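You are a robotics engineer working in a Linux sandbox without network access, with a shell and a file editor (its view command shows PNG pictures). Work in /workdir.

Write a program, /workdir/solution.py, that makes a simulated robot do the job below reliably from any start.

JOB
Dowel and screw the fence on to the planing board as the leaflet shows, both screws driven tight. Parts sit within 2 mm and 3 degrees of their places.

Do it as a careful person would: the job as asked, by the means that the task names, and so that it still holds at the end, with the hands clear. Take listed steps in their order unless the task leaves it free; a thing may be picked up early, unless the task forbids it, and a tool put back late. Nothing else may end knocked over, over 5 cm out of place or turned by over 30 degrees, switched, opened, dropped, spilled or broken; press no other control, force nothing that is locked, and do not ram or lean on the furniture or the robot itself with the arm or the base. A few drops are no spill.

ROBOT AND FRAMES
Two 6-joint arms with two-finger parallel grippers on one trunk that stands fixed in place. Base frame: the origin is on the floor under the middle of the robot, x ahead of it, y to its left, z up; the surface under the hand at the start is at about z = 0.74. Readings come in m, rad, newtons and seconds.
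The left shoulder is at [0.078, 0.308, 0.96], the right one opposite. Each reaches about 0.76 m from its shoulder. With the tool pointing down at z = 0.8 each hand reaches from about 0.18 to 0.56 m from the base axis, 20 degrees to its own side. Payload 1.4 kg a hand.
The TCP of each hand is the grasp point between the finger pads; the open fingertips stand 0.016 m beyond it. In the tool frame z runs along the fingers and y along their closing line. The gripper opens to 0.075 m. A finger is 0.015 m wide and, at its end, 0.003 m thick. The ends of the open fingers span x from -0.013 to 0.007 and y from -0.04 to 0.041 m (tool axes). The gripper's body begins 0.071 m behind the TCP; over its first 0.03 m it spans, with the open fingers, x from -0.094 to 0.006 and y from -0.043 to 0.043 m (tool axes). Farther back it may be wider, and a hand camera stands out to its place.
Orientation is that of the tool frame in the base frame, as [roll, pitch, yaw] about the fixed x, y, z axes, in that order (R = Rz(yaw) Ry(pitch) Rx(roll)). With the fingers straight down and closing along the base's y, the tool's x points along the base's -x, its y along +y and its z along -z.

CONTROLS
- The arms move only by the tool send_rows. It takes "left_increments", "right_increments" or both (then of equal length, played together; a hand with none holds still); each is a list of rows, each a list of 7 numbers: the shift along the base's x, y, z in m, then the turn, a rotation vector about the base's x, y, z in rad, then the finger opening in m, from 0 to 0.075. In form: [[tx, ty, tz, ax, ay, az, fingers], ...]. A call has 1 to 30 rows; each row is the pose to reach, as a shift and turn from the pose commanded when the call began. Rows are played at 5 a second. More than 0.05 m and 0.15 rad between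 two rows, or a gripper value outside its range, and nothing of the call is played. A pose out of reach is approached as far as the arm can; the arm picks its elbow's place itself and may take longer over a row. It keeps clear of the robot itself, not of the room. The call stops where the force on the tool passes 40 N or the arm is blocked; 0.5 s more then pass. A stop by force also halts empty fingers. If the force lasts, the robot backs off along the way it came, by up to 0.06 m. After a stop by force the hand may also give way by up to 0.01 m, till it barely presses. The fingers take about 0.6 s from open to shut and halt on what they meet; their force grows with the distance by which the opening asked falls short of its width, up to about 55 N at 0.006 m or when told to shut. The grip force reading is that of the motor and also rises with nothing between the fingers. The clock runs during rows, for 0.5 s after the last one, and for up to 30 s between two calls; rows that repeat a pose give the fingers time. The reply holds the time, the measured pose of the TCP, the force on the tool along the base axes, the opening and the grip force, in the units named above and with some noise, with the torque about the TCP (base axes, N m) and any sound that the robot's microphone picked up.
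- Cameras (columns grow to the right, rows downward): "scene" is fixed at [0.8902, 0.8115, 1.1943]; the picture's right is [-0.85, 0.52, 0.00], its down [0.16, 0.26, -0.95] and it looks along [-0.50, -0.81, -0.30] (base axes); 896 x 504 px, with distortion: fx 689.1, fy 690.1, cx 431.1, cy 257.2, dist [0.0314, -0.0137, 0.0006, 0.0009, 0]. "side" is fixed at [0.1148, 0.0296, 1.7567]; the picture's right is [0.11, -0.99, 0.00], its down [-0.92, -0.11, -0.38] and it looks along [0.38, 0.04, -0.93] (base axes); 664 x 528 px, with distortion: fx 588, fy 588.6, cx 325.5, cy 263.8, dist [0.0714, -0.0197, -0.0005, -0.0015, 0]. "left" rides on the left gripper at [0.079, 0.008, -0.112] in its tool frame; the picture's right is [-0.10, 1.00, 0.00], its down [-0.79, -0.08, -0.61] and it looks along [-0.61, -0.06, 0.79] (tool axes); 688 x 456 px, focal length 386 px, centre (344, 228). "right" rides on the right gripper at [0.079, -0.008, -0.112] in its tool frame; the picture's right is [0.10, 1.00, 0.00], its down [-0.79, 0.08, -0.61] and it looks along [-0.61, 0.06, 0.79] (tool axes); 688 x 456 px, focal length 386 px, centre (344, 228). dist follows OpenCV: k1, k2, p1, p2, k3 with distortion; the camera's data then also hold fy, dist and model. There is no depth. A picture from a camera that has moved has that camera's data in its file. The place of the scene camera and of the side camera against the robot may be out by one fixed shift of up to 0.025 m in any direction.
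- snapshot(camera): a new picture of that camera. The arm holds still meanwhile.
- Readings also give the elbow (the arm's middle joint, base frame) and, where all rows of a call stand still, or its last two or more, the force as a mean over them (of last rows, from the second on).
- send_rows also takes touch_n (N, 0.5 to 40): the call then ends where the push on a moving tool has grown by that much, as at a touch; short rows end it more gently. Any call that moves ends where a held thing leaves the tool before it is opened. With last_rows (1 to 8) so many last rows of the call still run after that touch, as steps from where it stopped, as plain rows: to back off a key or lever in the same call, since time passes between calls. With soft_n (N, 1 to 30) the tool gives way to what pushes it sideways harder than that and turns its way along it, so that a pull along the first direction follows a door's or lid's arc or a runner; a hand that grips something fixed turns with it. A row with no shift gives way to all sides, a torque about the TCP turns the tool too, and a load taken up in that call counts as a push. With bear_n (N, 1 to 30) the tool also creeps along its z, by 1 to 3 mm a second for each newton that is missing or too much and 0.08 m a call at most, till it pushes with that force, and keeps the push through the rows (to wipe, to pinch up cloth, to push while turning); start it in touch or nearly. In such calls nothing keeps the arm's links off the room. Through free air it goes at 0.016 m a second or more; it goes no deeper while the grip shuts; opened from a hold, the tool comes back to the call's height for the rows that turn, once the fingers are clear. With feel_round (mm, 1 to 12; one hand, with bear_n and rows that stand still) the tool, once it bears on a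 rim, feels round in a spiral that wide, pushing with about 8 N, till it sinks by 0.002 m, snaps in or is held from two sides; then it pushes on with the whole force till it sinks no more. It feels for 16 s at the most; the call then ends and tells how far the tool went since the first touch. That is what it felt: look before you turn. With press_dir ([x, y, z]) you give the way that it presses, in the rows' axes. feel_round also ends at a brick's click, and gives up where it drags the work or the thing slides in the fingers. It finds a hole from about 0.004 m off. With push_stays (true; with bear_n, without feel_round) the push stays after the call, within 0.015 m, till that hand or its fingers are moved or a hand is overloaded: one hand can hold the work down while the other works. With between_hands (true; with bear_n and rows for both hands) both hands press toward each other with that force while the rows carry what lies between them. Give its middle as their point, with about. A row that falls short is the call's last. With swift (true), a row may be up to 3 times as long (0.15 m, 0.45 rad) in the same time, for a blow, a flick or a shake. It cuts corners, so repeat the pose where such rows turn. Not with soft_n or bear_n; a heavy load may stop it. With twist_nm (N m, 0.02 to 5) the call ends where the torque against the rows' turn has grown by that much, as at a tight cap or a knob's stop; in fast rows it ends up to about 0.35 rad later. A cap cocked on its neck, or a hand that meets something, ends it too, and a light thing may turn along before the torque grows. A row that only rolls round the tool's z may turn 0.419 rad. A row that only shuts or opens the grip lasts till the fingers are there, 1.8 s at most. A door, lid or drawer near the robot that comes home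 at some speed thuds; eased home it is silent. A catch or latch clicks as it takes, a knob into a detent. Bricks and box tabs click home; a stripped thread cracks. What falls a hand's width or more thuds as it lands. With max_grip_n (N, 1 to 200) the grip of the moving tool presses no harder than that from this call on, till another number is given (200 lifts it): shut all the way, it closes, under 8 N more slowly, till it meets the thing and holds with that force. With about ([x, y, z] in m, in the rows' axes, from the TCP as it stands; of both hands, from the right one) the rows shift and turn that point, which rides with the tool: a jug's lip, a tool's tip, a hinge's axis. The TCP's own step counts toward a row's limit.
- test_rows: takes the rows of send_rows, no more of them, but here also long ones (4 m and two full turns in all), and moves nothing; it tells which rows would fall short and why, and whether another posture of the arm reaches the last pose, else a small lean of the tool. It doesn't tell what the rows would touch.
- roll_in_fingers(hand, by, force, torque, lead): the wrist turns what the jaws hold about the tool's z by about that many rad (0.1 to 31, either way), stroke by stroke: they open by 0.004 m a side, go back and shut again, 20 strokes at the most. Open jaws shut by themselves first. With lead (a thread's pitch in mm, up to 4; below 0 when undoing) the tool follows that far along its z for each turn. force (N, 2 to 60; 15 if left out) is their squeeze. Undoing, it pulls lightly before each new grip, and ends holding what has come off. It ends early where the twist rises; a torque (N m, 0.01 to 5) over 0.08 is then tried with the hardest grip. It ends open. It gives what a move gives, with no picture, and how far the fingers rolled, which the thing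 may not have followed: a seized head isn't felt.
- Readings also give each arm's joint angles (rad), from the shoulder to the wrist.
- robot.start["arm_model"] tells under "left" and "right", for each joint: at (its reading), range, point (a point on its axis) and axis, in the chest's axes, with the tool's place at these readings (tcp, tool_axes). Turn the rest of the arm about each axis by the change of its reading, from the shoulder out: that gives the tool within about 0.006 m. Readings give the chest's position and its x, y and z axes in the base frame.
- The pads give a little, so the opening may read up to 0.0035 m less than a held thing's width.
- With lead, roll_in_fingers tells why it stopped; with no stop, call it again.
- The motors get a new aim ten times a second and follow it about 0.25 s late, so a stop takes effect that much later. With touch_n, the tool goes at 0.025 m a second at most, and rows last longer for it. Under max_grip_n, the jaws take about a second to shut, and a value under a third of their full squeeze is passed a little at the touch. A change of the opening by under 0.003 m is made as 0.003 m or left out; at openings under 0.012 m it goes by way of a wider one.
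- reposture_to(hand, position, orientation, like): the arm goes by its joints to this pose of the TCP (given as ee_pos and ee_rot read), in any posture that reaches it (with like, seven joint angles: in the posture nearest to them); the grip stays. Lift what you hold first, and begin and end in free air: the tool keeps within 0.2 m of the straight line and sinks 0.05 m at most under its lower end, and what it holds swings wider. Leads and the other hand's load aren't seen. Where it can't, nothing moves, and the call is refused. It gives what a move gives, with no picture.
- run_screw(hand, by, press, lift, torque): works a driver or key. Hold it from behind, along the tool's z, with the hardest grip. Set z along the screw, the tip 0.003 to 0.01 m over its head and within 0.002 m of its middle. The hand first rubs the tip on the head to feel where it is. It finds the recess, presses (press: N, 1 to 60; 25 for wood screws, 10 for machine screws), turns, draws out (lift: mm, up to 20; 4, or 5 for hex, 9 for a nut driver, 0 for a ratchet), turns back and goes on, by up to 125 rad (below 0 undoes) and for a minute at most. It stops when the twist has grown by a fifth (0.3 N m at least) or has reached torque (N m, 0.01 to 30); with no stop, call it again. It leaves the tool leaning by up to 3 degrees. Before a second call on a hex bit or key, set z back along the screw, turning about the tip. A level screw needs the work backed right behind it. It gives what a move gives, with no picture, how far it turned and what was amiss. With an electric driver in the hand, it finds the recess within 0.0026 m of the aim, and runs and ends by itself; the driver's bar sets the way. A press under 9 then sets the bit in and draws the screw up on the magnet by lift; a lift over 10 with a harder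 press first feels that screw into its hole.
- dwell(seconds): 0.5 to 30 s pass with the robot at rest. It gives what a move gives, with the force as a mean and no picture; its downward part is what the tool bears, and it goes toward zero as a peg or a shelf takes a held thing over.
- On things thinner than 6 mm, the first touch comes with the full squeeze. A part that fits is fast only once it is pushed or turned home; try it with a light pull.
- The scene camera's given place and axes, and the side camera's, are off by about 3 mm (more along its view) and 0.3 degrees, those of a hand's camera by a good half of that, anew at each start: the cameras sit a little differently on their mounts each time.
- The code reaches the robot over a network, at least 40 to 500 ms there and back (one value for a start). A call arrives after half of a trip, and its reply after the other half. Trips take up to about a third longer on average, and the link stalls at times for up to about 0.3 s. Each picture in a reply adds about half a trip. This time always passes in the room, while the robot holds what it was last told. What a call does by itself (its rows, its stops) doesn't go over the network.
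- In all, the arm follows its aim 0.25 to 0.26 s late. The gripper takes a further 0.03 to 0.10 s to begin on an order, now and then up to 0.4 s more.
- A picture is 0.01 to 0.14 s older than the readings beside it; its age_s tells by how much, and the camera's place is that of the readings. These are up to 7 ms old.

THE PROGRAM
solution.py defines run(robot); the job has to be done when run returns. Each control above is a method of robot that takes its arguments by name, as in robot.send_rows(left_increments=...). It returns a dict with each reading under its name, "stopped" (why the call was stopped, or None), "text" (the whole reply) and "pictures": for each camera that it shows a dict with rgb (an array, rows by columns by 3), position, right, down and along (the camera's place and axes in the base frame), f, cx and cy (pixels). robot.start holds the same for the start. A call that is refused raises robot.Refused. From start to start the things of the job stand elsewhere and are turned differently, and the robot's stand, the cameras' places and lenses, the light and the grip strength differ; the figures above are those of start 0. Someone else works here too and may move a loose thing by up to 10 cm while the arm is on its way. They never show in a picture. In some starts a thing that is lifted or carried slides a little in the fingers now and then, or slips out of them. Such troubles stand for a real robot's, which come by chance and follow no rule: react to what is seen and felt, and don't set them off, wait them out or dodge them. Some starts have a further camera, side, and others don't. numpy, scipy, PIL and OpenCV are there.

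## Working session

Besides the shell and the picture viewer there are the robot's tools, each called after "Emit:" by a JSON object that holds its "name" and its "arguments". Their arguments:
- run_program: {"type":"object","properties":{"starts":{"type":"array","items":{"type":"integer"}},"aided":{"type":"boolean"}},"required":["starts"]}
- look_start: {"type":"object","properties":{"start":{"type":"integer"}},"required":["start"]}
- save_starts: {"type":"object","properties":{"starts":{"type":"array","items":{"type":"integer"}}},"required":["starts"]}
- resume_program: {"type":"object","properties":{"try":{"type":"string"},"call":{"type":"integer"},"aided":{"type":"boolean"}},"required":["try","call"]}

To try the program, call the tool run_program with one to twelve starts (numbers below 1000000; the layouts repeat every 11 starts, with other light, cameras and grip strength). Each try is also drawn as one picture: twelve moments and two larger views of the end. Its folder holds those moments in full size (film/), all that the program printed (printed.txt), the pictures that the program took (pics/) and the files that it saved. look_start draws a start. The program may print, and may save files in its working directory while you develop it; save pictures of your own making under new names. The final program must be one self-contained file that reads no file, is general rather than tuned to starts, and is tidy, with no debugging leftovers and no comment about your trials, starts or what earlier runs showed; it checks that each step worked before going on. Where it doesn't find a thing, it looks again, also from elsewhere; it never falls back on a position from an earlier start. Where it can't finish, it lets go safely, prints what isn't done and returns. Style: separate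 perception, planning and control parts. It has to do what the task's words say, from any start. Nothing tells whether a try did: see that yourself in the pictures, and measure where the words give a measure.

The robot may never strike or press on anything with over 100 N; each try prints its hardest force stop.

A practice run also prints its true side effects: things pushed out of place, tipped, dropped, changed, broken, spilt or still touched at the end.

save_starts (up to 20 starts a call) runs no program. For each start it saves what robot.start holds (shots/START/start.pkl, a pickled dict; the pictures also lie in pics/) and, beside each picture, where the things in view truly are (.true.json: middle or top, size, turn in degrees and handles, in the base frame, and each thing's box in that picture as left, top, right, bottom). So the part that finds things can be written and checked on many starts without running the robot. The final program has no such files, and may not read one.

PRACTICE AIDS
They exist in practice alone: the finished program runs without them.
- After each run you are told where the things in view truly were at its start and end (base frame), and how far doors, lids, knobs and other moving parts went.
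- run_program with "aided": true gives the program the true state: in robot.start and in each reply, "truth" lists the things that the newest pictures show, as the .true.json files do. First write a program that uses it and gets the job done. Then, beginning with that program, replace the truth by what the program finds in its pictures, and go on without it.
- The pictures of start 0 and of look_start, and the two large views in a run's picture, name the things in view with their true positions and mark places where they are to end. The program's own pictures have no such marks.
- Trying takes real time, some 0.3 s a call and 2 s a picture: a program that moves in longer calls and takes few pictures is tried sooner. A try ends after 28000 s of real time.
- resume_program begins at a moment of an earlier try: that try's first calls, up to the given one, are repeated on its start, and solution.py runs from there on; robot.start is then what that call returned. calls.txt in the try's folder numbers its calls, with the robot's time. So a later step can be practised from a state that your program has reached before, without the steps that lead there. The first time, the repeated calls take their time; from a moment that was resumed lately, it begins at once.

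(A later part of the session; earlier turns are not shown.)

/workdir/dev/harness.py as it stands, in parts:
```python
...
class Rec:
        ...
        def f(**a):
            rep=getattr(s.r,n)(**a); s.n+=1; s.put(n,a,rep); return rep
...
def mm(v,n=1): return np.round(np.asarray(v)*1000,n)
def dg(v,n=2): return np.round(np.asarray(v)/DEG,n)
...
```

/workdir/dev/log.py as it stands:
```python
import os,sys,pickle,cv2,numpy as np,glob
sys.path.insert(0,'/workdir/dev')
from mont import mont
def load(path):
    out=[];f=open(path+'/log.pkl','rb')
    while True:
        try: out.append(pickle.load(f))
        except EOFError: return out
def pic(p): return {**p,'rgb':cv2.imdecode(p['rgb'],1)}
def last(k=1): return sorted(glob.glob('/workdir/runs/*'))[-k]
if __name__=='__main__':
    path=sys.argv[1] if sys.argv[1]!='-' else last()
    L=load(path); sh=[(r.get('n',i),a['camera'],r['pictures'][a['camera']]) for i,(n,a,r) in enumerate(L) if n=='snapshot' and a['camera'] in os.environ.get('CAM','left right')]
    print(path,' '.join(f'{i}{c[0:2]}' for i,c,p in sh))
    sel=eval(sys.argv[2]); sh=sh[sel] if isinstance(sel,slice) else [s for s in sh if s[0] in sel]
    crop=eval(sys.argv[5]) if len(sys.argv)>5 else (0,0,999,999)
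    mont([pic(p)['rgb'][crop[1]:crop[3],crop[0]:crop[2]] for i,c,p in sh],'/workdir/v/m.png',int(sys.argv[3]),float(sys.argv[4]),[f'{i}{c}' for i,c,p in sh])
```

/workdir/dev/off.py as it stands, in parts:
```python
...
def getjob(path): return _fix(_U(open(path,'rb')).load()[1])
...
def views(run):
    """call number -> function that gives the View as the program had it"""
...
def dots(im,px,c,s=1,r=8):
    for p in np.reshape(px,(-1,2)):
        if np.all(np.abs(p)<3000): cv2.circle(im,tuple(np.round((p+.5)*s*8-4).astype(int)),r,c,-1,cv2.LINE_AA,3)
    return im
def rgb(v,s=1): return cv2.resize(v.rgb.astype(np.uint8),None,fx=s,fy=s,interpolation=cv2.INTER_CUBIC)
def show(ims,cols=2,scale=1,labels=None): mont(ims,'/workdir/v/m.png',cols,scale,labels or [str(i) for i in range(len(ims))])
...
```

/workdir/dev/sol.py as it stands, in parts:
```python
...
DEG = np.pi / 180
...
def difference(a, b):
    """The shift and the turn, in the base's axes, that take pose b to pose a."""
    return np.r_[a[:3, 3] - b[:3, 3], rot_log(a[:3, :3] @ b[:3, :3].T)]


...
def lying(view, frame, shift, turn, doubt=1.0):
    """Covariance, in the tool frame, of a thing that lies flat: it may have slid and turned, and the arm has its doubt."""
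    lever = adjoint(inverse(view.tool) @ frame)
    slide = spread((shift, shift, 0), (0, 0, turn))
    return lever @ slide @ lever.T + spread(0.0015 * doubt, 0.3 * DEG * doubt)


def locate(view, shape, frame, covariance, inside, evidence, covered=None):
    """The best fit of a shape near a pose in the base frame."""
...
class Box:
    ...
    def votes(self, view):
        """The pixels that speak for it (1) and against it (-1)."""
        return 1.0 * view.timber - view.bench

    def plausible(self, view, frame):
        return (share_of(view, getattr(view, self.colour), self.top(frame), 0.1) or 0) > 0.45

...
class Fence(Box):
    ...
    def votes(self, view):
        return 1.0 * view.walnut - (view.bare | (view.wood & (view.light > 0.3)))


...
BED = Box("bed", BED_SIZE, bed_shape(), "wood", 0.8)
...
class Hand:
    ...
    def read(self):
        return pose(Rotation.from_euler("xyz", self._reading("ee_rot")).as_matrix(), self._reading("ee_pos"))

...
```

Emit:
{"name": "run_program", "arguments": {"starts": [22,23,35,25,26,27,28,29,30,31,32], "aided": true}}

```text
start 22: the program ran to its end; ended at 1964 s after 1280 calls; force stops 4, the hardest at 44 N; side effects: planing tools power is still touched; picture: runs/052_start22/film.png
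truly, at the start (base frame, m): rebated birch bed middle [0.449, -0.182, 0.752], turned 95.0 degrees; walnut fence middle [0.638, 0.02, 0.751], turned -179.0 degrees; wooden dowel middle [0.609, -0.084, 0.744], turned 139.0 degrees; wooden dowel middle [0.605, 0.083, 0.744], turned 42.0 degrees; wood screw middle [0.443, 0.083, 0.763], turned 11.0 degrees; wood screw middle [0.473, 0.088, 0.763], turned 11.0 degrees; walnut peg middle [0.405, 0.321, 0.765], turned 90.0 degrees; walnut peg middle [0.405, 0.289, 0.765], turned 90.0 degrees; electric cross screwdriver middle [0.567, -0.371, 0.899], turned 0.0 degrees; walnut peg middle [0.405, 0.257, 0.765], turned 90.0 degrees; peg block middle [0.405, 0.273, 0.751], turned -90.0 degrees; way bar (green end pushed in: it drives in; red: o middle [0.567, -0.376, 0.848], slid to 0.005 (shut -0.005, open 0.005); walnut peg middle [0.405, 0.225, 0.765], turned 90.0 degrees; screw stand middle [0.429, 0.079, 0.756], turned 11.0 degrees; cross screwdriver middle [0.651, -0.37, 0.841], turned 0.0 degrees; tool block middle [0.61, -0.37, 0.775], turned 0.0 degrees
truly, at the end (base frame, m): rebated birch bed middle [0.484, -0.048, 0.752], turned 77.0 degrees; walnut fence middle [0.489, -0.137, 0.775], turned 167.0 degrees; wooden dowel middle [0.54, -0.149, 0.763], turned 22.0 degrees; wooden dowel middle [0.437, -0.125, 0.764], turned 101.0 degrees; wood screw middle [0.469, -0.132, 0.768], turned -114.0 degrees; wood screw middle [0.508, -0.141, 0.768], turned -116.0 degrees; electric cross screwdriver middle [0.408, -0.382, 0.999], turned 0.0 degrees; electric cross screwdriver shaft middle [0.437, -0.383, 0.899], turned to -56734.3 degrees (shut 0.0, open 360.0); walnut peg middle [0.405, 0.321, 0.765], turned 90.0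 degrees; walnut peg middle [0.405, 0.289, 0.765], turned 90.0 degrees; walnut peg middle [0.405, 0.257, 0.765], turned 90.0 degrees; peg block middle [0.405, 0.273, 0.751], turned -90.0 degrees; walnut peg middle [0.405, 0.225, 0.765], turned 90.0 degrees; cross screwdriver middle [0.651, -0.37, 0.841], turned 0.0 degrees; tool block middle [0.61, -0.37, 0.775], turned 0.0 degrees; screw stand middle [0.424, 0.116, 0.756], turned 5.0 degrees
truly, parts that move: way bar (green end pushed in: it drives in; red: o slides from -5 (shut) to 5 (open) mm: 5 at the start, 5 to 5 on the way, 5 at the end; electric cross screwdriver shaft turns from 0 (shut) to 360 (open) degrees: 0 at the start, -56734.3 to 0.2 on the way, -56734.3 at the end
Trouble: the dowel is no longer where it was.
Trouble: the screw is not tight.
Trouble: the bit slipped off the screw.
Trouble: the bit slipped off the screw.
Trouble: the right arm's move was cut short (stopped in row 2 (right hand): the force on the tool passed its limit at 40 N (the readings are from after the stop); the commanded pose is now the measured one).
Trouble: the left camera doesn't find the work.
Trouble: the left camera doesn't find the work.
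Trouble: the screw doesn't go into its hole.
Trouble: the driver doesn't sit in the fingers.
Trouble: the driver doesn't sit in the fingers.
Trouble: the driver doesn't sit in the fingers.
Not done: putting the driver away.

start 23: the program ran to its end; ended at 886 s after 648 calls; force stops 6, the hardest at 46 N; side effects: none; picture: runs/052_start23/film.png
truly, at the start (base frame, m): rebated birch bed middle [0.47, -0.165, 0.752], turned 90.0 degrees; walnut fence middle [0.652, 0.048, 0.751], turned 56.0 degrees; wooden dowel middle [0.593, -0.059, 0.744], turned -145.0 degrees; wooden dowel middle [0.509, -0.008, 0.744], turned 62.0 degrees; wood screw middle [0.503, 0.072, 0.763], turned -13.0 degrees; wood screw middle [0.532, 0.065, 0.763], turned -13.0 degrees; walnut peg middle [0.405, 0.225, 0.765], turned 90.0 degrees; walnut peg middle [0.405, 0.257, 0.765], turned 90.0 degrees; screw stand middle [0.488, 0.075, 0.756], turned -13.0 degrees; walnut peg middle [0.405, 0.289, 0.765], turned 90.0 degrees; peg block middle [0.405, 0.273, 0.751], turned -90.0 degrees; walnut peg middle [0.405, 0.321, 0.765], turned 90.0 degrees; slotted stile middle [0.525, 0.16, 0.756], turned 1.0 degrees; electric cross screwdriver middle [0.567, -0.371, 0.899], turned 0.0 degrees; tenoned rail middle [0.585, 0.228, 0.756], turned -89.0 degrees; way bar (green end pushed in: it drives in; red: o middle [0.567, -0.376, 0.848], slid to 0.005 (shut -0.005, open 0.005)
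truly, at the end (base frame, m): rebated birch bed middle [0.469, -0.161, 0.752], turned 90.0 degrees; walnut fence middle [0.494, -0.246, 0.775], turned 0.0 degrees; wooden dowel middle [0.547, -0.246, 0.763], turned -106.0 degrees; wooden dowel middle [0.441, -0.246, 0.763], turned 106.0 degrees; wood screw middle [0.474, -0.246, 0.768], turned 40.0 degrees; wood screw middle [0.514, -0.246, 0.768], turned -178.0 degrees; electric cross screwdriver middle [0.57, -0.369, 0.899], turned 0.0 degrees; peg block middle [0.405, 0.273, 0.751], turned -90.0 degrees; walnut peg middle [0.405, 0.225, 0.765], turned 90.0 degrees; way bar (green end pushed in: it drives in; red: o middle [0.569, -0.374, 0.848], slid to 0.005 (shut -0.005, open 0.005); electric cross screwdriver shaft middle [0.567, -0.37, 0.795], turned to -5304.1 degrees (shut 0.0, open 360.0); cross screwdriver middle [0.651, -0.37, 0.841], turned 0.0 degrees; tool block middle [0.61, -0.37, 0.775], turned 0.0 degrees; tenoned rail middle [0.585, 0.297, 0.756], turned -91.0 degrees; slotted stile middle [0.525, 0.16, 0.756], turned 1.0 degrees; tenoned rail middle [0.585, 0.228, 0.756], turned -89.0 degrees
truly, parts that move: way bar (green end pushed in: it drives in; red: o slides from -5 (shut) to 5 (open) mm: 5 at the start, 5 to 5 on the way, 5 at the end; electric cross screwdriver shaft turns from 0 (shut) to 360 (open) degrees: 0 at the start, -5304.1 to 0 on the way, -5304.1 at the end
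The fence is dowelled and screwed on.

start 35: the program ran to its end; ended at 588 s after 325 calls; force stops 1, the hardest at 40 N; side effects: none; picture: runs/052_start35/film.png
truly, at the start (base frame, m): rebated birch bed middle [0.498, -0.112, 0.752], turned 92.0 degrees; walnut fence middle [0.658, -0.045, 0.751], turned -97.0 degrees; wooden dowel middle [0.386, 0.113, 0.744], turned -49.0 degrees; wooden dowel middle [0.625, 0.141, 0.744], turned 142.0 degrees; wood screw middle [0.504, 0.104, 0.763], turned 8.0 degrees; wood screw middle [0.533, 0.108, 0.763], turned 8.0 degrees; screw stand middle [0.489, 0.102, 0.756], turned 8.0 degrees; walnut peg middle [0.455, 0.275, 0.765], turned 90.0 degrees; walnut peg middle [0.455, 0.307, 0.765], turned 90.0 degrees; walnut peg middle [0.455, 0.339, 0.765], turned 90.0 degrees; peg block middle [0.455, 0.323, 0.751], turned -90.0 degrees; walnut peg middle [0.455, 0.371, 0.765], turned 90.0 degrees; slotted stile middle [0.575, 0.21, 0.756], turned 1.0 degrees; electric cross screwdriver middle [0.617, -0.321, 0.899], turned 0.0 degrees; way bar (green end pushed in: it drives in; red: o middle [0.617, -0.326, 0.848], slid to 0.005 (shut -0.005, open 0.005); electric cross screwdriver shaft middle [0.617, -0.32, 0.795], turned to 0.0 degrees (shut 0.0, open 360.0)
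truly, at the end (base frame, m): rebated birch bed middle [0.498, -0.111, 0.752], turned 92.0 degrees; walnut fence middle [0.677, -0.043, 0.751], turned -43.0 degrees; wooden dowel middle [0.473, -0.197, 0.763], turned 84.0 degrees; wooden dowel middle [0.579, -0.193, 0.763], turned 147.0 degrees; wood screw middle [0.504, 0.104, 0.763], turned 8.0 degrees; wood screw middle [0.533, 0.108, 0.763], turned 8.0 degrees; walnut peg middle [0.455, 0.371, 0.765], turned 90.0 degrees; walnut peg middle [0.455, 0.339, 0.765], turned 90.0 degrees; walnut peg middle [0.455, 0.307, 0.765], turned 90.0 degrees; peg block middle [0.455, 0.323, 0.751], turned -90.0 degrees; walnut peg middle [0.455, 0.275, 0.765], turned 90.0 degrees; electric cross screwdriver middle [0.617, -0.321, 0.899], turned 0.0 degrees; way bar (green end pushed in: it drives in; red: o middle [0.617, -0.326, 0.848], slid to 0.005 (shut -0.005, open 0.005); electric cross screwdriver shaft middle [0.617, -0.32, 0.795], turned to 0.0 degrees (shut 0.0, open 360.0); slotted stile middle [0.575, 0.21, 0.756], turned 1.0 degrees; screw stand middle [0.489, 0.102, 0.756], turned 8.0 degrees
truly, parts that move: way bar (green end pushed in: it drives in; red: o slides from -5 (shut) to 5 (open) mm: 5 at the start, 5 to 5 on the way, 5 at the end; electric cross screwdriver shaft turns from 0 (shut) to 360 (open) degrees: 0 at the start, 0 to 0 on the way, 0 at the end
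Trouble: the fence is no longer where it was.
Trouble: the fence is no longer where it was.
Trouble: the fence is no longer where it was.
Trouble: the fence is no longer where it was.
Trouble: the fence is no longer where it was.
Not done: the fence, screw 1, screw 2.

start 25: the program ran to its end; ended at 1127 s after 809 calls; force stops 6, the hardest at 45 N; side effects: none; picture: runs/052_start25/film.png
truly, at the start (base frame, m): rebated birch bed middle [0.495, -0.13, 0.752], turned 88.0 degrees; walnut fence middle [0.678, 0.076, 0.751], turned -175.0 degrees; wooden dowel middle [0.681, -0.075, 0.744], turned 74.0 degrees; wooden dowel middle [0.544, 0.108, 0.744], turned -156.0 degrees; wood screw middle [0.465, 0.071, 0.763], turned 10.0 degrees; wood screw middle [0.494, 0.076, 0.763], turned 10.0 degrees; walnut peg middle [0.455, 0.321, 0.765], turned 90.0 degrees; walnut peg middle [0.455, 0.289, 0.765], turned 90.0 degrees; walnut peg middle [0.455, 0.257, 0.765], turned 90.0 degrees; peg block middle [0.455, 0.273, 0.751], turned -90.0 degrees; electric cross screwdriver middle [0.617, -0.371, 0.899], turned 0.0 degrees; walnut peg middle [0.455, 0.225, 0.765], turned 90.0 degrees; way bar (green end pushed in: it drives in; red: o middle [0.617, -0.376, 0.848], slid to 0.005 (shut -0.005, open 0.005); electric cross screwdriver shaft middle [0.617, -0.37, 0.795], turned to 0.0 degrees (shut 0.0, open 360.0); screw stand middle [0.45, 0.068, 0.756], turned 10.0 degrees; cross screwdriver middle [0.701, -0.37, 0.841], turned 0.0 degrees
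truly, at the end (base frame, m): rebated birch bed middle [0.504, -0.137, 0.752], turned 89.0 degrees; walnut fence middle [0.526, -0.223, 0.775], turned 179.0 degrees; wooden dowel middle [0.579, -0.224, 0.763], turned 112.0 degrees; wooden dowel middle [0.473, -0.221, 0.763], turned 104.0 degrees; wood screw middle [0.506, -0.222, 0.768], turned 109.0 degrees; wood screw middle [0.546, -0.223, 0.768], turned 104.0 degrees; walnut peg middle [0.455, 0.321, 0.765], turned 90.0 degrees; walnut peg middle [0.455, 0.289, 0.765], turned 90.0 degrees; walnut peg middle [0.455, 0.257, 0.765], turned 90.0 degrees; peg block middle [0.455, 0.273, 0.751], turned -90.0 degrees; walnut peg middle [0.455, 0.225, 0.765], turned 90.0 degrees; electric cross screwdriver middle [0.615, -0.371, 0.899], turned 0.0 degrees; way bar (green end pushed in: it drives in; red: o middle [0.616, -0.376, 0.848], slid to 0.005 (shut -0.005, open 0.005); electric cross screwdriver shaft middle [0.617, -0.371, 0.795], turned to -5019.3 degrees (shut 0.0, open 360.0); tenoned rail middle [0.635, 0.297, 0.756], turned -91.0 degrees; screw stand middle [0.446, 0.064, 0.756], turned 8.0 degrees
truly, parts that move: way bar (green end pushed in: it drives in; red: o slides from -5 (shut) to 5 (open) mm: 5 at the start, 5 to 5 on the way, 5 at the end; electric cross screwdriver shaft turns from 0 (shut) to 360 (open) degrees: 0 at the start, -5019.3 to 0 on the way, -5019.3 at the end
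Trouble: the fence is no longer where it was.
Trouble: the right arm's move was cut short (stopped in row 6 (right hand): the held thing left the tool; the commanded pose is now the measured one).
The fence is dowelled and screwed on.

start 26: the program ran to its end; ended at 1146 s after 654 calls; force stops 6, the hardest at 44 N; side effects: none; picture: runs/052_start26/film.png
truly, at the start (base frame, m): rebated birch bed middle [0.466, -0.182, 0.752], turned 94.0 degrees; walnut fence middle [0.623, 0.063, 0.751], turned -22.0 degrees; wooden dowel middle [0.333, -0.022, 0.744], turned -166.0 degrees; wooden dowel middle [0.66, -0.018, 0.744], turned 33.0 degrees; wood screw middle [0.446, 0.055, 0.763], turned -27.0 degrees; wood screw middle [0.473, 0.042, 0.763], turned -27.0 degrees; electric cross screwdriver middle [0.567, -0.371, 0.899], turned 0.0 degrees; walnut peg middle [0.405, 0.321, 0.765], turned 90.0 degrees; way bar (green end pushed in: it drives in; red: o middle [0.567, -0.376, 0.848], slid to 0.005 (shut -0.005, open 0.005); walnut peg middle [0.405, 0.289, 0.765], turned 90.0 degrees; electric cross screwdriver shaft middle [0.567, -0.37, 0.795], turned to 0.0 degrees (shut 0.0, open 360.0); walnut peg middle [0.405, 0.257, 0.765], turned 90.0 degrees; peg block middle [0.405, 0.273, 0.751], turned -90.0 degrees; walnut peg middle [0.405, 0.225, 0.765], turned 90.0 degrees; cross screwdriver middle [0.651, -0.37, 0.841], turned 0.0 degrees; tool block middle [0.61, -0.37, 0.775], turned 0.0 degrees
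truly, at the end (base frame, m): rebated birch bed middle [0.464, -0.177, 0.752], turned 94.0 degrees; walnut fence middle [0.494, -0.261, 0.775], turned 4.0 degrees; wooden dowel middle [0.441, -0.264, 0.763], turned 88.0 degrees; wooden dowel middle [0.547, -0.257, 0.763], turned 91.0 degrees; wood screw middle [0.474, -0.262, 0.768], turned 156.0 degrees; wood screw middle [0.514, -0.259, 0.768], turned 53.0 degrees; walnut peg middle [0.405, 0.321, 0.765], turned 90.0 degrees; walnut peg middle [0.405, 0.289, 0.765], turned 90.0 degrees; electric cross screwdriver middle [0.565, -0.37, 0.899], turned 0.0 degrees; walnut peg middle [0.405, 0.257, 0.765], turned 90.0 degrees; peg block middle [0.405, 0.273, 0.751], turned -90.0 degrees; walnut peg middle [0.405, 0.225, 0.765], turned 90.0 degrees; way bar (green end pushed in: it drives in; red: o middle [0.566, -0.375, 0.848], slid to 0.005 (shut -0.005, open 0.005); electric cross screwdriver shaft middle [0.567, -0.37, 0.795], turned to -5249.1 degrees (shut 0.0, open 360.0); cross screwdriver middle [0.651, -0.37, 0.841], turned 0.0 degrees; tenoned rail middle [0.585, 0.297, 0.756], turned -91.0 degrees
truly, parts that move: way bar (green end pushed in: it drives in; red: o slides from -5 (shut) to 5 (open) mm: 5 at the start, 5 to 5 on the way, 5 at the end; electric cross screwdriver shaft turns from 0 (shut) to 360 (open) degrees: 0 at the start, -5249.3 to 0.4 on the way, -5249.1 at the end
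The fence is dowelled and screwed on.

start 27: the program ran to its end; ended at 2047 s after 1586 calls; force stops 19, the hardest at 51 N; side effects: none; picture: runs/052_start27/film.png
truly, at the start (base frame, m): rebated birch bed middle [0.433, -0.188, 0.752], turned 91.0 degrees; walnut fence middle [0.661, 0.059, 0.751], turned -10.0 degrees; wooden dowel middle [0.575, -0.013, 0.744], turned 151.0 degrees; wooden dowel middle [0.646, 0.117, 0.744], turned 131.0 degrees; wood screw middle [0.483, 0.035, 0.763], turned 3.0 degrees; wood screw middle [0.513, 0.036, 0.763], turned 3.0 degrees; walnut peg middle [0.405, 0.321, 0.765], turned 90.0 degrees; walnut peg middle [0.405, 0.289, 0.765], turned 90.0 degrees; walnut peg middle [0.405, 0.257, 0.765], turned 90.0 degrees; peg block middle [0.405, 0.273, 0.751], turned -90.0 degrees; walnut peg middle [0.405, 0.225, 0.765], turned 90.0 degrees; electric cross screwdriver middle [0.567, -0.371, 0.899], turned 0.0 degrees; screw stand middle [0.468, 0.034, 0.756], turned 3.0 degrees; way bar (green end pushed in: it drives in; red: o middle [0.567, -0.375, 0.848], slid to 0.005 (shut -0.005, open 0.005); tenoned rail middle [0.585, 0.297, 0.756], turned -91.0 degrees; electric cross screwdriver shaft middle [0.567, -0.37, 0.795], turned to 0.0 degrees (shut 0.0, open 360.0)
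truly, at the end (base frame, m): rebated birch bed middle [0.4, -0.188, 0.752], turned 82.0 degrees; walnut fence middle [0.412, -0.276, 0.775], turned -8.0 degrees; wooden dowel middle [0.36, -0.268, 0.763], turned 158.0 degrees; wooden dowel middle [0.464, -0.283, 0.764], turned -16.0 degrees; wood screw middle [0.392, -0.273, 0.768], turned 9.0 degrees; wood screw middle [0.432, -0.279, 0.768], turned -81.0 degrees; walnut peg middle [0.405, 0.321, 0.765], turned 90.0 degrees; walnut peg middle [0.405, 0.289, 0.765], turned 90.0 degrees; electric cross screwdriver middle [0.567, -0.368, 0.899], turned 0.0 degrees; walnut peg middle [0.405, 0.257, 0.765], turned 90.0 degrees; peg block middle [0.405, 0.273, 0.751], turned -90.0 degrees; walnut peg middle [0.405, 0.225, 0.765], turned 90.0 degrees; way bar (green end pushed in: it drives in; red: o middle [0.568, -0.374, 0.849], slid to 0.005 (shut -0.005, open 0.005); electric cross screwdriver shaft middle [0.568, -0.369, 0.795], turned to -5320.2 degrees (shut 0.0, open 360.0); cross screwdriver middle [0.651, -0.37, 0.841], turned 0.0 degrees; tool block middle [0.61, -0.37, 0.775], turned 0.0 degrees
truly, parts that move: way bar (green end pushed in: it drives in; red: o slides from -5 (shut) to 5 (open) mm: 5 at the start, 5 to 5 on the way, 5 at the end; electric cross screwdriver shaft turns from 0 (shut) to 360 (open) degrees: 0 at the start, -5320.3 to 0 on the way, -5320.2 at the end
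Trouble: the dowel doesn't go home.
Trouble: the dowel doesn't go home.
Trouble: the dowel doesn't go home.
Trouble: the fence doesn't go home.
The fence is dowelled and screwed on.

start 28: the program ran to its end; ended at 1281 s after 860 calls; force stops 33, the hardest at 53 N; side effects: none; picture: runs/052_start28/film.png
truly, at the start (base frame, m): rebated birch bed middle [0.45, 0.013, 0.752], turned 84.0 degrees; walnut fence middle [0.648, 0.022, 0.751], turned -89.0 degrees; wooden dowel middle [0.591, 0.223, 0.744], turned 53.0 degrees; wooden dowel middle [0.599, 0.06, 0.744], turned -106.0 degrees; wood screw middle [0.457, 0.198, 0.763], turned 5.0 degrees; wood screw middle [0.487, 0.2, 0.763], turned 5.0 degrees; walnut peg middle [0.405, 0.375, 0.765], turned 90.0 degrees; walnut peg middle [0.405, 0.407, 0.765], turned 90.0 degrees; screw stand middle [0.442, 0.196, 0.756], turned 5.0 degrees; walnut peg middle [0.405, 0.439, 0.765], turned 90.0 degrees; peg block middle [0.405, 0.423, 0.751], turned -90.0 degrees; electric cross screwdriver middle [0.567, -0.221, 0.899], turned 0.0 degrees; walnut peg middle [0.405, 0.471, 0.765], turned 90.0 degrees; slotted stile middle [0.525, 0.31, 0.756], turned 1.0 degrees; way bar (green end pushed in: it drives in; red: o middle [0.567, -0.225, 0.848], slid to 0.005 (shut -0.005, open 0.005); electric cross screwdriver shaft middle [0.567, -0.22, 0.795], turned to 0.0 degrees (shut 0.0, open 360.0)
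truly, at the end (base frame, m): rebated birch bed middle [0.45, 0.012, 0.752], turned 84.0 degrees; walnut fence middle [0.466, -0.075, 0.775], turned 174.0 degrees; wooden dowel middle [0.413, -0.069, 0.763], turned 129.0 degrees; wooden dowel middle [0.518, -0.081, 0.763], turned 146.0 degrees; wood screw middle [0.457, 0.198, 0.763], turned 5.0 degrees; wood screw middle [0.487, 0.2, 0.763], turned 5.0 degrees; electric cross screwdriver middle [0.567, -0.221, 0.899], turned 0.0 degrees; way bar (green end pushed in: it drives in; red: o middle [0.567, -0.225, 0.848], slid to 0.005 (shut -0.005, open 0.005); electric cross screwdriver shaft middle [0.567, -0.22, 0.795], turned to 0.0 degrees (shut 0.0, open 360.0); screw stand middle [0.442, 0.196, 0.756], turned 5.0 degrees; tool block middle [0.61, -0.22, 0.775], turned 0.0 degrees; cross screwdriver middle [0.651, -0.22, 0.841], turned 0.0 degrees; slotted stile middle [0.525, 0.31, 0.756], turned 1.0 degrees; walnut peg middle [0.405, 0.375, 0.765], turned 90.0 degrees; planing board leaflet middle [0.839, 0.062, 0.873], turned -84.0 degrees; walnut peg middle [0.405, 0.407, 0.765], turned 90.0 degrees
truly, parts that move: way bar (green end pushed in: it drives in; red: o slides from -5 (shut) to 5 (open) mm: 5 at the start, 5 to 5 on the way, 5 at the end; electric cross screwdriver shaft turns from 0 (shut) to 360 (open) degrees: 0 at the start, 0 to 0 on the way, 0 at the end
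Trouble: the right arm's move was cut short (stopped in row 4 (right hand): the held thing left the tool; the commanded pose is now the measured one).
Trouble: the fence doesn't go home.
Trouble: the fence doesn't go home.
Trouble: the fence doesn't go home.
Trouble: the right arm's move was cut short (out of reach).
Trouble: the right arm's move was cut short (out of reach).
Trouble: the right arm's move was cut short (out of reach).
Trouble: the right arm's move was cut short (out of reach).
Not done: the fence, screw 1, screw 2, clearing the hands.

start 29: the program ran to its end; ended at 1086 s after 622 calls; force stops 5, the hardest at 49 N; side effects: none; picture: runs/052_start29/film.png
truly, at the start (base frame, m): rebated birch bed middle [0.49, -0.086, 0.752], turned 94.0 degrees; walnut fence middle [0.657, 0.101, 0.751], turned 6.0 degrees; wooden dowel middle [0.501, 0.151, 0.744], turned 77.0 degrees; wooden dowel middle [0.645, -0.072, 0.744], turned 63.0 degrees; wood screw middle [0.501, 0.085, 0.763], turned 2.0 degrees; wood screw middle [0.531, 0.086, 0.763], turned 2.0 degrees; walnut peg middle [0.455, 0.275, 0.765], turned 90.0 degrees; walnut peg middle [0.455, 0.307, 0.765], turned 90.0 degrees; screw stand middle [0.486, 0.084, 0.756], turned 2.0 degrees; walnut peg middle [0.455, 0.339, 0.765], turned 90.0 degrees; peg block middle [0.455, 0.323, 0.751], turned -90.0 degrees; walnut peg middle [0.455, 0.371, 0.765], turned 90.0 degrees; slotted stile middle [0.575, 0.21, 0.756], turned 1.0 degrees; electric cross screwdriver middle [0.617, -0.321, 0.899], turned 0.0 degrees; way bar (green end pushed in: it drives in; red: o middle [0.617, -0.326, 0.848], slid to 0.005 (shut -0.005, open 0.005); electric cross screwdriver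 shaft middle [0.617, -0.32, 0.795], turned to 0.0 degrees (shut 0.0, open 360.0)
truly, at the end (base frame, m): rebated birch bed middle [0.487, -0.082, 0.752], turned 94.0 degrees; walnut fence middle [0.518, -0.166, 0.775], turned 4.0 degrees; wooden dowel middle [0.465, -0.169, 0.764], turned 66.0 degrees; wooden dowel middle [0.571, -0.162, 0.763], turned 176.0 degrees; wood screw middle [0.498, -0.167, 0.768], turned -170.0 degrees; wood screw middle [0.538, -0.164, 0.768], turned -64.0 degrees; peg block middle [0.455, 0.323, 0.751], turned -90.0 degrees; walnut peg middle [0.455, 0.275, 0.765], turned 90.0 degrees; electric cross screwdriver middle [0.615, -0.319, 0.899], turned -1.0 degrees; way bar (green end pushed in: it drives in; red: o middle [0.616, -0.324, 0.848], slid to 0.005 (shut -0.005, open 0.005); electric cross screwdriver shaft middle [0.617, -0.32, 0.795], turned to -5738.0 degrees (shut 0.0, open 360.0); slotted stile middle [0.575, 0.21, 0.756], turned 1.0 degrees; tenoned rail middle [0.635, 0.347, 0.756], turned -91.0 degrees; tenoned rail middle [0.635, 0.278, 0.756], turned -89.0 degrees; screw stand middle [0.484, 0.085, 0.756], turned 4.0 degrees; tool block middle [0.66, -0.32, 0.775], turned 0.0 degrees
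truly, parts that move: way bar (green end pushed in: it drives in; red: o slides from -5 (shut) to 5 (open) mm: 5 at the start, 5 to 5 on the way, 5 at the end; electric cross screwdriver shaft turns from 0 (shut) to 360 (open) degrees: 0 at the start, -5738.6 to 0 on the way, -5738 at the end
Trouble: the fence is no longer where it was.
The fence is dowelled and screwed on.

start 30: the program ran to its end; ended at 966 s after 671 calls; force stops 4, the hardest at 42 N; side effects: none; picture: runs/052_start30/film.png
truly, at the start (base frame, m): rebated birch bed middle [0.46, -0.131, 0.752], turned 89.0 degrees; walnut fence middle [0.635, 0.087, 0.751], turned 180.0 degrees; wooden dowel middle [0.496, 0.128, 0.744], turned 168.0 degrees; wooden dowel middle [0.673, 0.026, 0.744], turned -153.0 degrees; wood screw middle [0.473, 0.036, 0.763], turned 2.0 degrees; wood screw middle [0.503, 0.037, 0.763], turned 2.0 degrees; walnut peg middle [0.405, 0.275, 0.765], turned 90.0 degrees; screw stand middle [0.458, 0.035, 0.756], turned 2.0 degrees; walnut peg middle [0.405, 0.307, 0.765], turned 90.0 degrees; peg block middle [0.405, 0.323, 0.751], turned -90.0 degrees; walnut peg middle [0.405, 0.339, 0.765], turned 90.0 degrees; slotted stile middle [0.525, 0.21, 0.756], turned 1.0 degrees; walnut peg middle [0.405, 0.371, 0.765], turned 90.0 degrees; electric cross screwdriver middle [0.567, -0.321, 0.899], turned 0.0 degrees; way bar (green end pushed in: it drives in; red: o middle [0.567, -0.326, 0.848], slid to 0.005 (shut -0.005, open 0.005); tenoned rail middle [0.585, 0.278, 0.756], turned -89.0 degrees
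truly, at the end (base frame, m): rebated birch bed middle [0.458, -0.129, 0.752], turned 89.0 degrees; walnut fence middle [0.482, -0.214, 0.775], turned 179.0 degrees; wooden dowel middle [0.429, -0.213, 0.763], turned 107.0 degrees; wooden dowel middle [0.535, -0.215, 0.763], turned 122.0 degrees; wood screw middle [0.462, -0.214, 0.768], turned -36.0 degrees; wood screw middle [0.502, -0.214, 0.768], turned -153.0 degrees; electric cross screwdriver middle [0.566, -0.318, 0.899], turned 0.0 degrees; way bar (green end pushed in: it drives in; red: o middle [0.566, -0.324, 0.849], slid to 0.005 (shut -0.005, open 0.005); electric cross screwdriver shaft middle [0.567, -0.32, 0.795], turned to -5422.3 degrees (shut 0.0, open 360.0); slotted stile middle [0.525, 0.21, 0.756], turned 1.0 degrees; tenoned rail middle [0.585, 0.347, 0.756], turned -91.0 degrees; cross screwdriver middle [0.651, -0.32, 0.841], turned 0.0 degrees; tenoned rail middle [0.585, 0.278, 0.756], turned -89.0 degrees; tool block middle [0.61, -0.32, 0.775], turned 0.0 degrees; slotted stile middle [0.63, 0.555, 0.756], turned -90.0 degrees; screw stand middle [0.457, 0.033, 0.756], turned 2.0 degrees
truly, parts that move: way bar (green end pushed in: it drives in; red: o slides from -5 (shut) to 5 (open) mm: 5 at the start, 5 to 5 on the way, 5 at the end; electric cross screwdriver shaft turns from 0 (shut) to 360 (open) degrees: 0 at the start, -5422.3 to 0.1 on the way, -5422.3 at the end
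Trouble: the fence is no longer where it was.
The fence is dowelled and screwed on.

start 31: the program ran to its end; ended at 556 s after 327 calls; force stops 0; side effects: none; picture: runs/052_start31/film.png
truly, at the start (base frame, m): rebated birch bed middle [0.443, -0.07, 0.752], turned 85.0 degrees; walnut fence middle [0.773, 0.116, 0.751], turned -38.0 degrees; wooden dowel middle [0.624, -0.034, 0.744], turned 15.0 degrees; wooden dowel middle [0.558, 0.175, 0.744], turned -10.0 degrees; wood screw middle [0.481, 0.126, 0.763], turned 8.0 degrees; wood screw middle [0.511, 0.131, 0.763], turned 8.0 degrees; walnut peg middle [0.405, 0.421, 0.765], turned 90.0 degrees; walnut peg middle [0.405, 0.389, 0.765], turned 90.0 degrees; walnut peg middle [0.405, 0.357, 0.765], turned 90.0 degrees; peg block middle [0.405, 0.373, 0.751], turned -90.0 degrees; walnut peg middle [0.405, 0.325, 0.765], turned 90.0 degrees; electric cross screwdriver middle [0.567, -0.271, 0.899], turned 0.0 degrees; tenoned rail middle [0.585, 0.397, 0.756], turned -91.0 degrees; slotted stile middle [0.525, 0.26, 0.756], turned 1.0 degrees; way bar (green end pushed in: it drives in; red: o middle [0.567, -0.276, 0.848], slid to 0.005 (shut -0.005, open 0.005); tenoned rail middle [0.585, 0.328, 0.756], turned -89.0 degrees
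truly, at the end (base frame, m): rebated birch bed middle [0.442, -0.067, 0.752], turned 85.0 degrees; walnut fence middle [0.773, 0.116, 0.751], turned -38.0 degrees; wooden dowel middle [0.512, -0.158, 0.763], turned 59.0 degrees; wooden dowel middle [0.407, -0.149, 0.764], turned 92.0 degrees; wood screw middle [0.481, 0.126, 0.763], turned 8.0 degrees; wood screw middle [0.511, 0.131, 0.763], turned 8.0 degrees; walnut peg middle [0.405, 0.389, 0.765], turned 90.0 degrees; walnut peg middle [0.405, 0.357, 0.765], turned 90.0 degrees; walnut peg middle [0.405, 0.421, 0.765], turned 90.0 degrees; walnut peg middle [0.405, 0.325, 0.765], turned 90.0 degrees; peg block middle [0.405, 0.373, 0.751], turned -90.0 degrees; electric cross screwdriver middle [0.567, -0.271, 0.899], turned 0.0 degrees; way bar (green end pushed in: it drives in; red: o middle [0.567, -0.276, 0.848], slid to 0.005 (shut -0.005, open 0.005); electric cross screwdriver shaft middle [0.567, -0.27, 0.795], turned to 0.0 degrees (shut 0.0, open 360.0); slotted stile middle [0.525, 0.26, 0.756], turned 1.0 degrees; tenoned rail middle [0.585, 0.397, 0.756], turned -91.0 degrees
truly, parts that move: way bar (green end pushed in: it drives in; red: o slides from -5 (shut) to 5 (open) mm: 5 at the start, 5 to 5 on the way, 5 at the end; electric cross screwdriver shaft turns from 0 (shut) to 360 (open) degrees: 0 at the start, 0 to 0 on the way, 0 at the end
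Trouble: the bed is no longer where it was.
Trouble: the bed is no longer where it was.
Trouble: the bed is no longer where it was.
Trouble: the bed is no longer where it was.
Trouble: the bed is no longer where it was.
Trouble: the grip missed.
Not done: dowel 1, the fence, screw 1, screw 2.

start 32: the program ran to its end; ended at 854 s after 638 calls; force stops 3, the hardest at 45 N; side effects: none; picture: runs/052_start32/film.png
truly, at the start (base frame, m): rebated birch bed middle [0.461, -0.191, 0.752], turned 79.0 degrees; walnut fence middle [0.579, 0.031, 0.751], turned 169.0 degrees; wooden dowel middle [0.607, -0.219, 0.744], turned -20.0 degrees; wooden dowel middle [0.719, -0.066, 0.744], turned 171.0 degrees; wood screw middle [0.441, 0.018, 0.763], turned 1.0 degrees; wood screw middle [0.471, 0.019, 0.763], turned 1.0 degrees; walnut peg middle [0.405, 0.271, 0.765], turned 90.0 degrees; walnut peg middle [0.405, 0.239, 0.765], turned 90.0 degrees; walnut peg middle [0.405, 0.207, 0.765], turned 90.0 degrees; peg block middle [0.405, 0.223, 0.751], turned -90.0 degrees; walnut peg middle [0.405, 0.175, 0.765], turned 90.0 degrees; electric cross screwdriver middle [0.567, -0.421, 0.899], turned 0.0 degrees; way bar (green end pushed in: it drives in; red: o middle [0.567, -0.426, 0.848], slid to 0.005 (shut -0.005, open 0.005); electric cross screwdriver shaft middle [0.567, -0.42, 0.795], turned to 0.0 degrees (shut 0.0, open 360.0); screw stand middle [0.426, 0.017, 0.756], turned 2.0 degrees; tenoned rail middle [0.585, 0.247, 0.756], turned -91.0 degrees
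truly, at the end (base frame, m): rebated birch bed middle [0.461, -0.192, 0.752], turned 79.0 degrees; walnut fence middle [0.47, -0.28, 0.775], turned 169.0 degrees; wooden dowel middle [0.418, -0.27, 0.763], turned 120.0 degrees; wooden dowel middle [0.522, -0.29, 0.763], turned -74.0 degrees; wood screw middle [0.45, -0.276, 0.768], turned 0.0 degrees; wood screw middle [0.49, -0.284, 0.768], turned -2.0 degrees; electric cross screwdriver middle [0.566, -0.418, 0.899], turned 1.0 degrees; walnut peg middle [0.405, 0.271, 0.765], turned 90.0 degrees; walnut peg middle [0.405, 0.239, 0.765], turned 90.0 degrees; way bar (green end pushed in: it drives in; red: o middle [0.567, -0.424, 0.849], slid to 0.005 (shut -0.005, open 0.005); walnut peg middle [0.405, 0.207, 0.765], turned 90.0 degrees; peg block middle [0.405, 0.223, 0.751], turned -90.0 degrees; electric cross screwdriver shaft middle [0.567, -0.42, 0.795], turned to -5218.5 degrees (shut 0.0, open 360.0); walnut peg middle [0.405, 0.175, 0.765], turned 90.0 degrees; cross screwdriver middle [0.651, -0.42, 0.841], turned 0.0 degrees; tool block middle [0.61, -0.42, 0.775], turned 0.0 degrees
truly, parts that move: way bar (green end pushed in: it drives in; red: o slides from -5 (shut) to 5 (open) mm: 5 at the start, 5 to 5 on the way, 5 at the end; electric cross screwdriver shaft turns from 0 (shut) to 360 (open) degrees: 0 at the start, -5218.5 to 0 on the way, -5218.5 at the end
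Trouble: the grip missed.
The fence is dowelled and screwed on.
```

```bash
cd /workdir; W=170 dev/n runs/052_start31 | head -70
```

```text
33 sightings 10 misfit 95 marks 1 tips ['left', 'right'] ('bed', 444.0, -73.0, -5.0) ('block', 608.0, -274.0, -0.0) ('fence', 776.0, 111.0, -38.0) ('stand', 469.0, 120.0,
33 CHECKPOINT findingtheparts
33 clock 67.0
33 dowel [560 172.4 744] left cost 0.2
35 seen [1.2 -1.1 0] -0.82
40 take left height 1.3 width 6.1
46 put 2.4
53 on bed [-5.5 21.6 28] -1.53 0.72
60 take right height 4.4 width 6.1
65 held 7.3 [1.2 -0.8] 0.126
68 bed 84 85 [0.8 1.1 0.1] [0.18 -0.02 -0.12]
73 surface 7.6
80 off [-0.9 -0.2 -3.2]
83 peck 0 [5 6.6 8.7]
92 datum 2.4
96 TROUBLE the bed is no longer where it was sight_bed:1129 < _press_home:2201 < fit:2088 < persist:2638
111 datum 2.6
115 bed 210 215 [1.1 -1.2 0.9] [0.15 -0.12 0.14]
121 home 8.4 off [1.7 0.5] 38
124 TROUBLE the bed is no longer where it was sight_bed:1129 < _press_home:2201 < fit:2088 < persist:2638
139 datum 2.4
143 bed 211 216 [0.7 -1.6 0.7] [0.11 -0.11 -0.27]
148 home 8.4 off [0.6 0.2] 38
153 TROUBLE the bed is no longer where it was sight_bed:1129 < _press_home:2201 < fit:2088 < persist:2638
168 datum 2.7
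172 bed 213 217 [1 0.3 0.9] [0.14 -0.12 0.02]
183 home 0.6 off [0.6 0] 38
188 TROUBLE the bed is no longer where it was sight_bed:1129 < _press_home:2201 < fit:2088 < persist:2638
204 datum 2.5
208 TROUBLE the bed is no longer where it was sight_bed:1129 < _press_home:2201 < fit:2088 < persist:2638
208 CHECKPOINT dowel1
208 clock 362.5 ['dowel 1']
208 dowel [627.3 -39.8 744] right cost 2.1
210 seen [3.2 1.9 0] 1.6
215 take right height 4.2 width 0.0
218 TROUBLE the grip missed take:1990 < _fetch:2128 < _staged:2100 < fit:2086 < persist:2638
228 dowel [577.6 -41.4 744] left cost 0.8
231 seen [1.2 -1.1 0] 1.33
237 take left height 2.3 width 6.1
243 put 3.5
250 on bed [-5.6 24.3 28] -2.51 0.72
258 take right height 3.8 width 6.1
263 held 7.2 [1.4 -0.3] 0.142
266 bed 99 106 [0.4 0.8 0.5] [0.19 -0.03 -0.1]
270 surface 4.2
278 off [-0.2 -0.4 -3]
281 peck 0 [1.8 3.3 6]
290 datum 3.7
294 bed 82 88 [-0.7 0.9 1.6] [0.14 -0.05 -0.09]
301 home 9.6 off [0.2 0.7] 38
306 bed 80 87 [0.1 -0.2 1.4] [0.12 -0.05 0.02]
313 home 3.9 off [-0.6 0.3] 38
318 bed 84 87 [0.1 -0.2 1.4] [0.12 -0.04 -0.05]
324 home 0.1 off [0.4 0.7] 38
326 CHECKPOINT dowel2
326 clock 551.1 ['dowel 1']
326 CHECKPOINT thefence
326 clock 551.1 ['dowel 1', 'the fence']
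326 CHECKPOINT screw1
326 clock 551.1 ['dowel 1', 'the fence', 'screw 1']
326 CHECKPOINT screw2
326 clock 551.1 ['dowel 1', 'the fence', 'screw 1', 'screw 2']
```

```bash
cd /workdir; cat > dev/t16.py <<'E'
exec(open('/workdir/dev/off.py').read())
run='/workdir/runs/052_start31'; V=views(run); S=getjob(run+'/dowel1.pkl').crew.scene; ims=[]
for n in (96,115,124,188):
    v=V[n](); f=S[BED]
    fit=locate(v,BED.shape,f,lying(v,f,.003,2*DEG),v.timber,BED.votes(v))
    print(n,fit.matched,fit.expected,fit.scatter,mm(fit.world[:3,3]-f[:3,3]),dg(difference(fit.world,f)[3:]),BED.plausible(v,fit.world))
    im=rgb(v); dots(im,fit.edges[fit.good],(0,255,0),1,12); dots(im,fit.edges[~fit.good],(255,0,0),1,12); ims.append(im)
show(ims,2,1)
E
python3 dev/t16.py
```

```text
96 206 210 0.0690724666877571 [ 0.6 -2.6  0.7] [ 0.11 -0.12 -0.18] True
115 210 215 0.06853857498599542 [ 0.5 -2.2  0.9] [ 0.15 -0.12 -0.16] True
124 109 226 0.13705522326092529 [ 1.6  7.5 -1.7] [-0.56 -0.35 -0.19] True
188 207 212 0.0696632604858994 [ 0.1 -1.9  0.7] [ 0.24 -0.07  0.09] True
```

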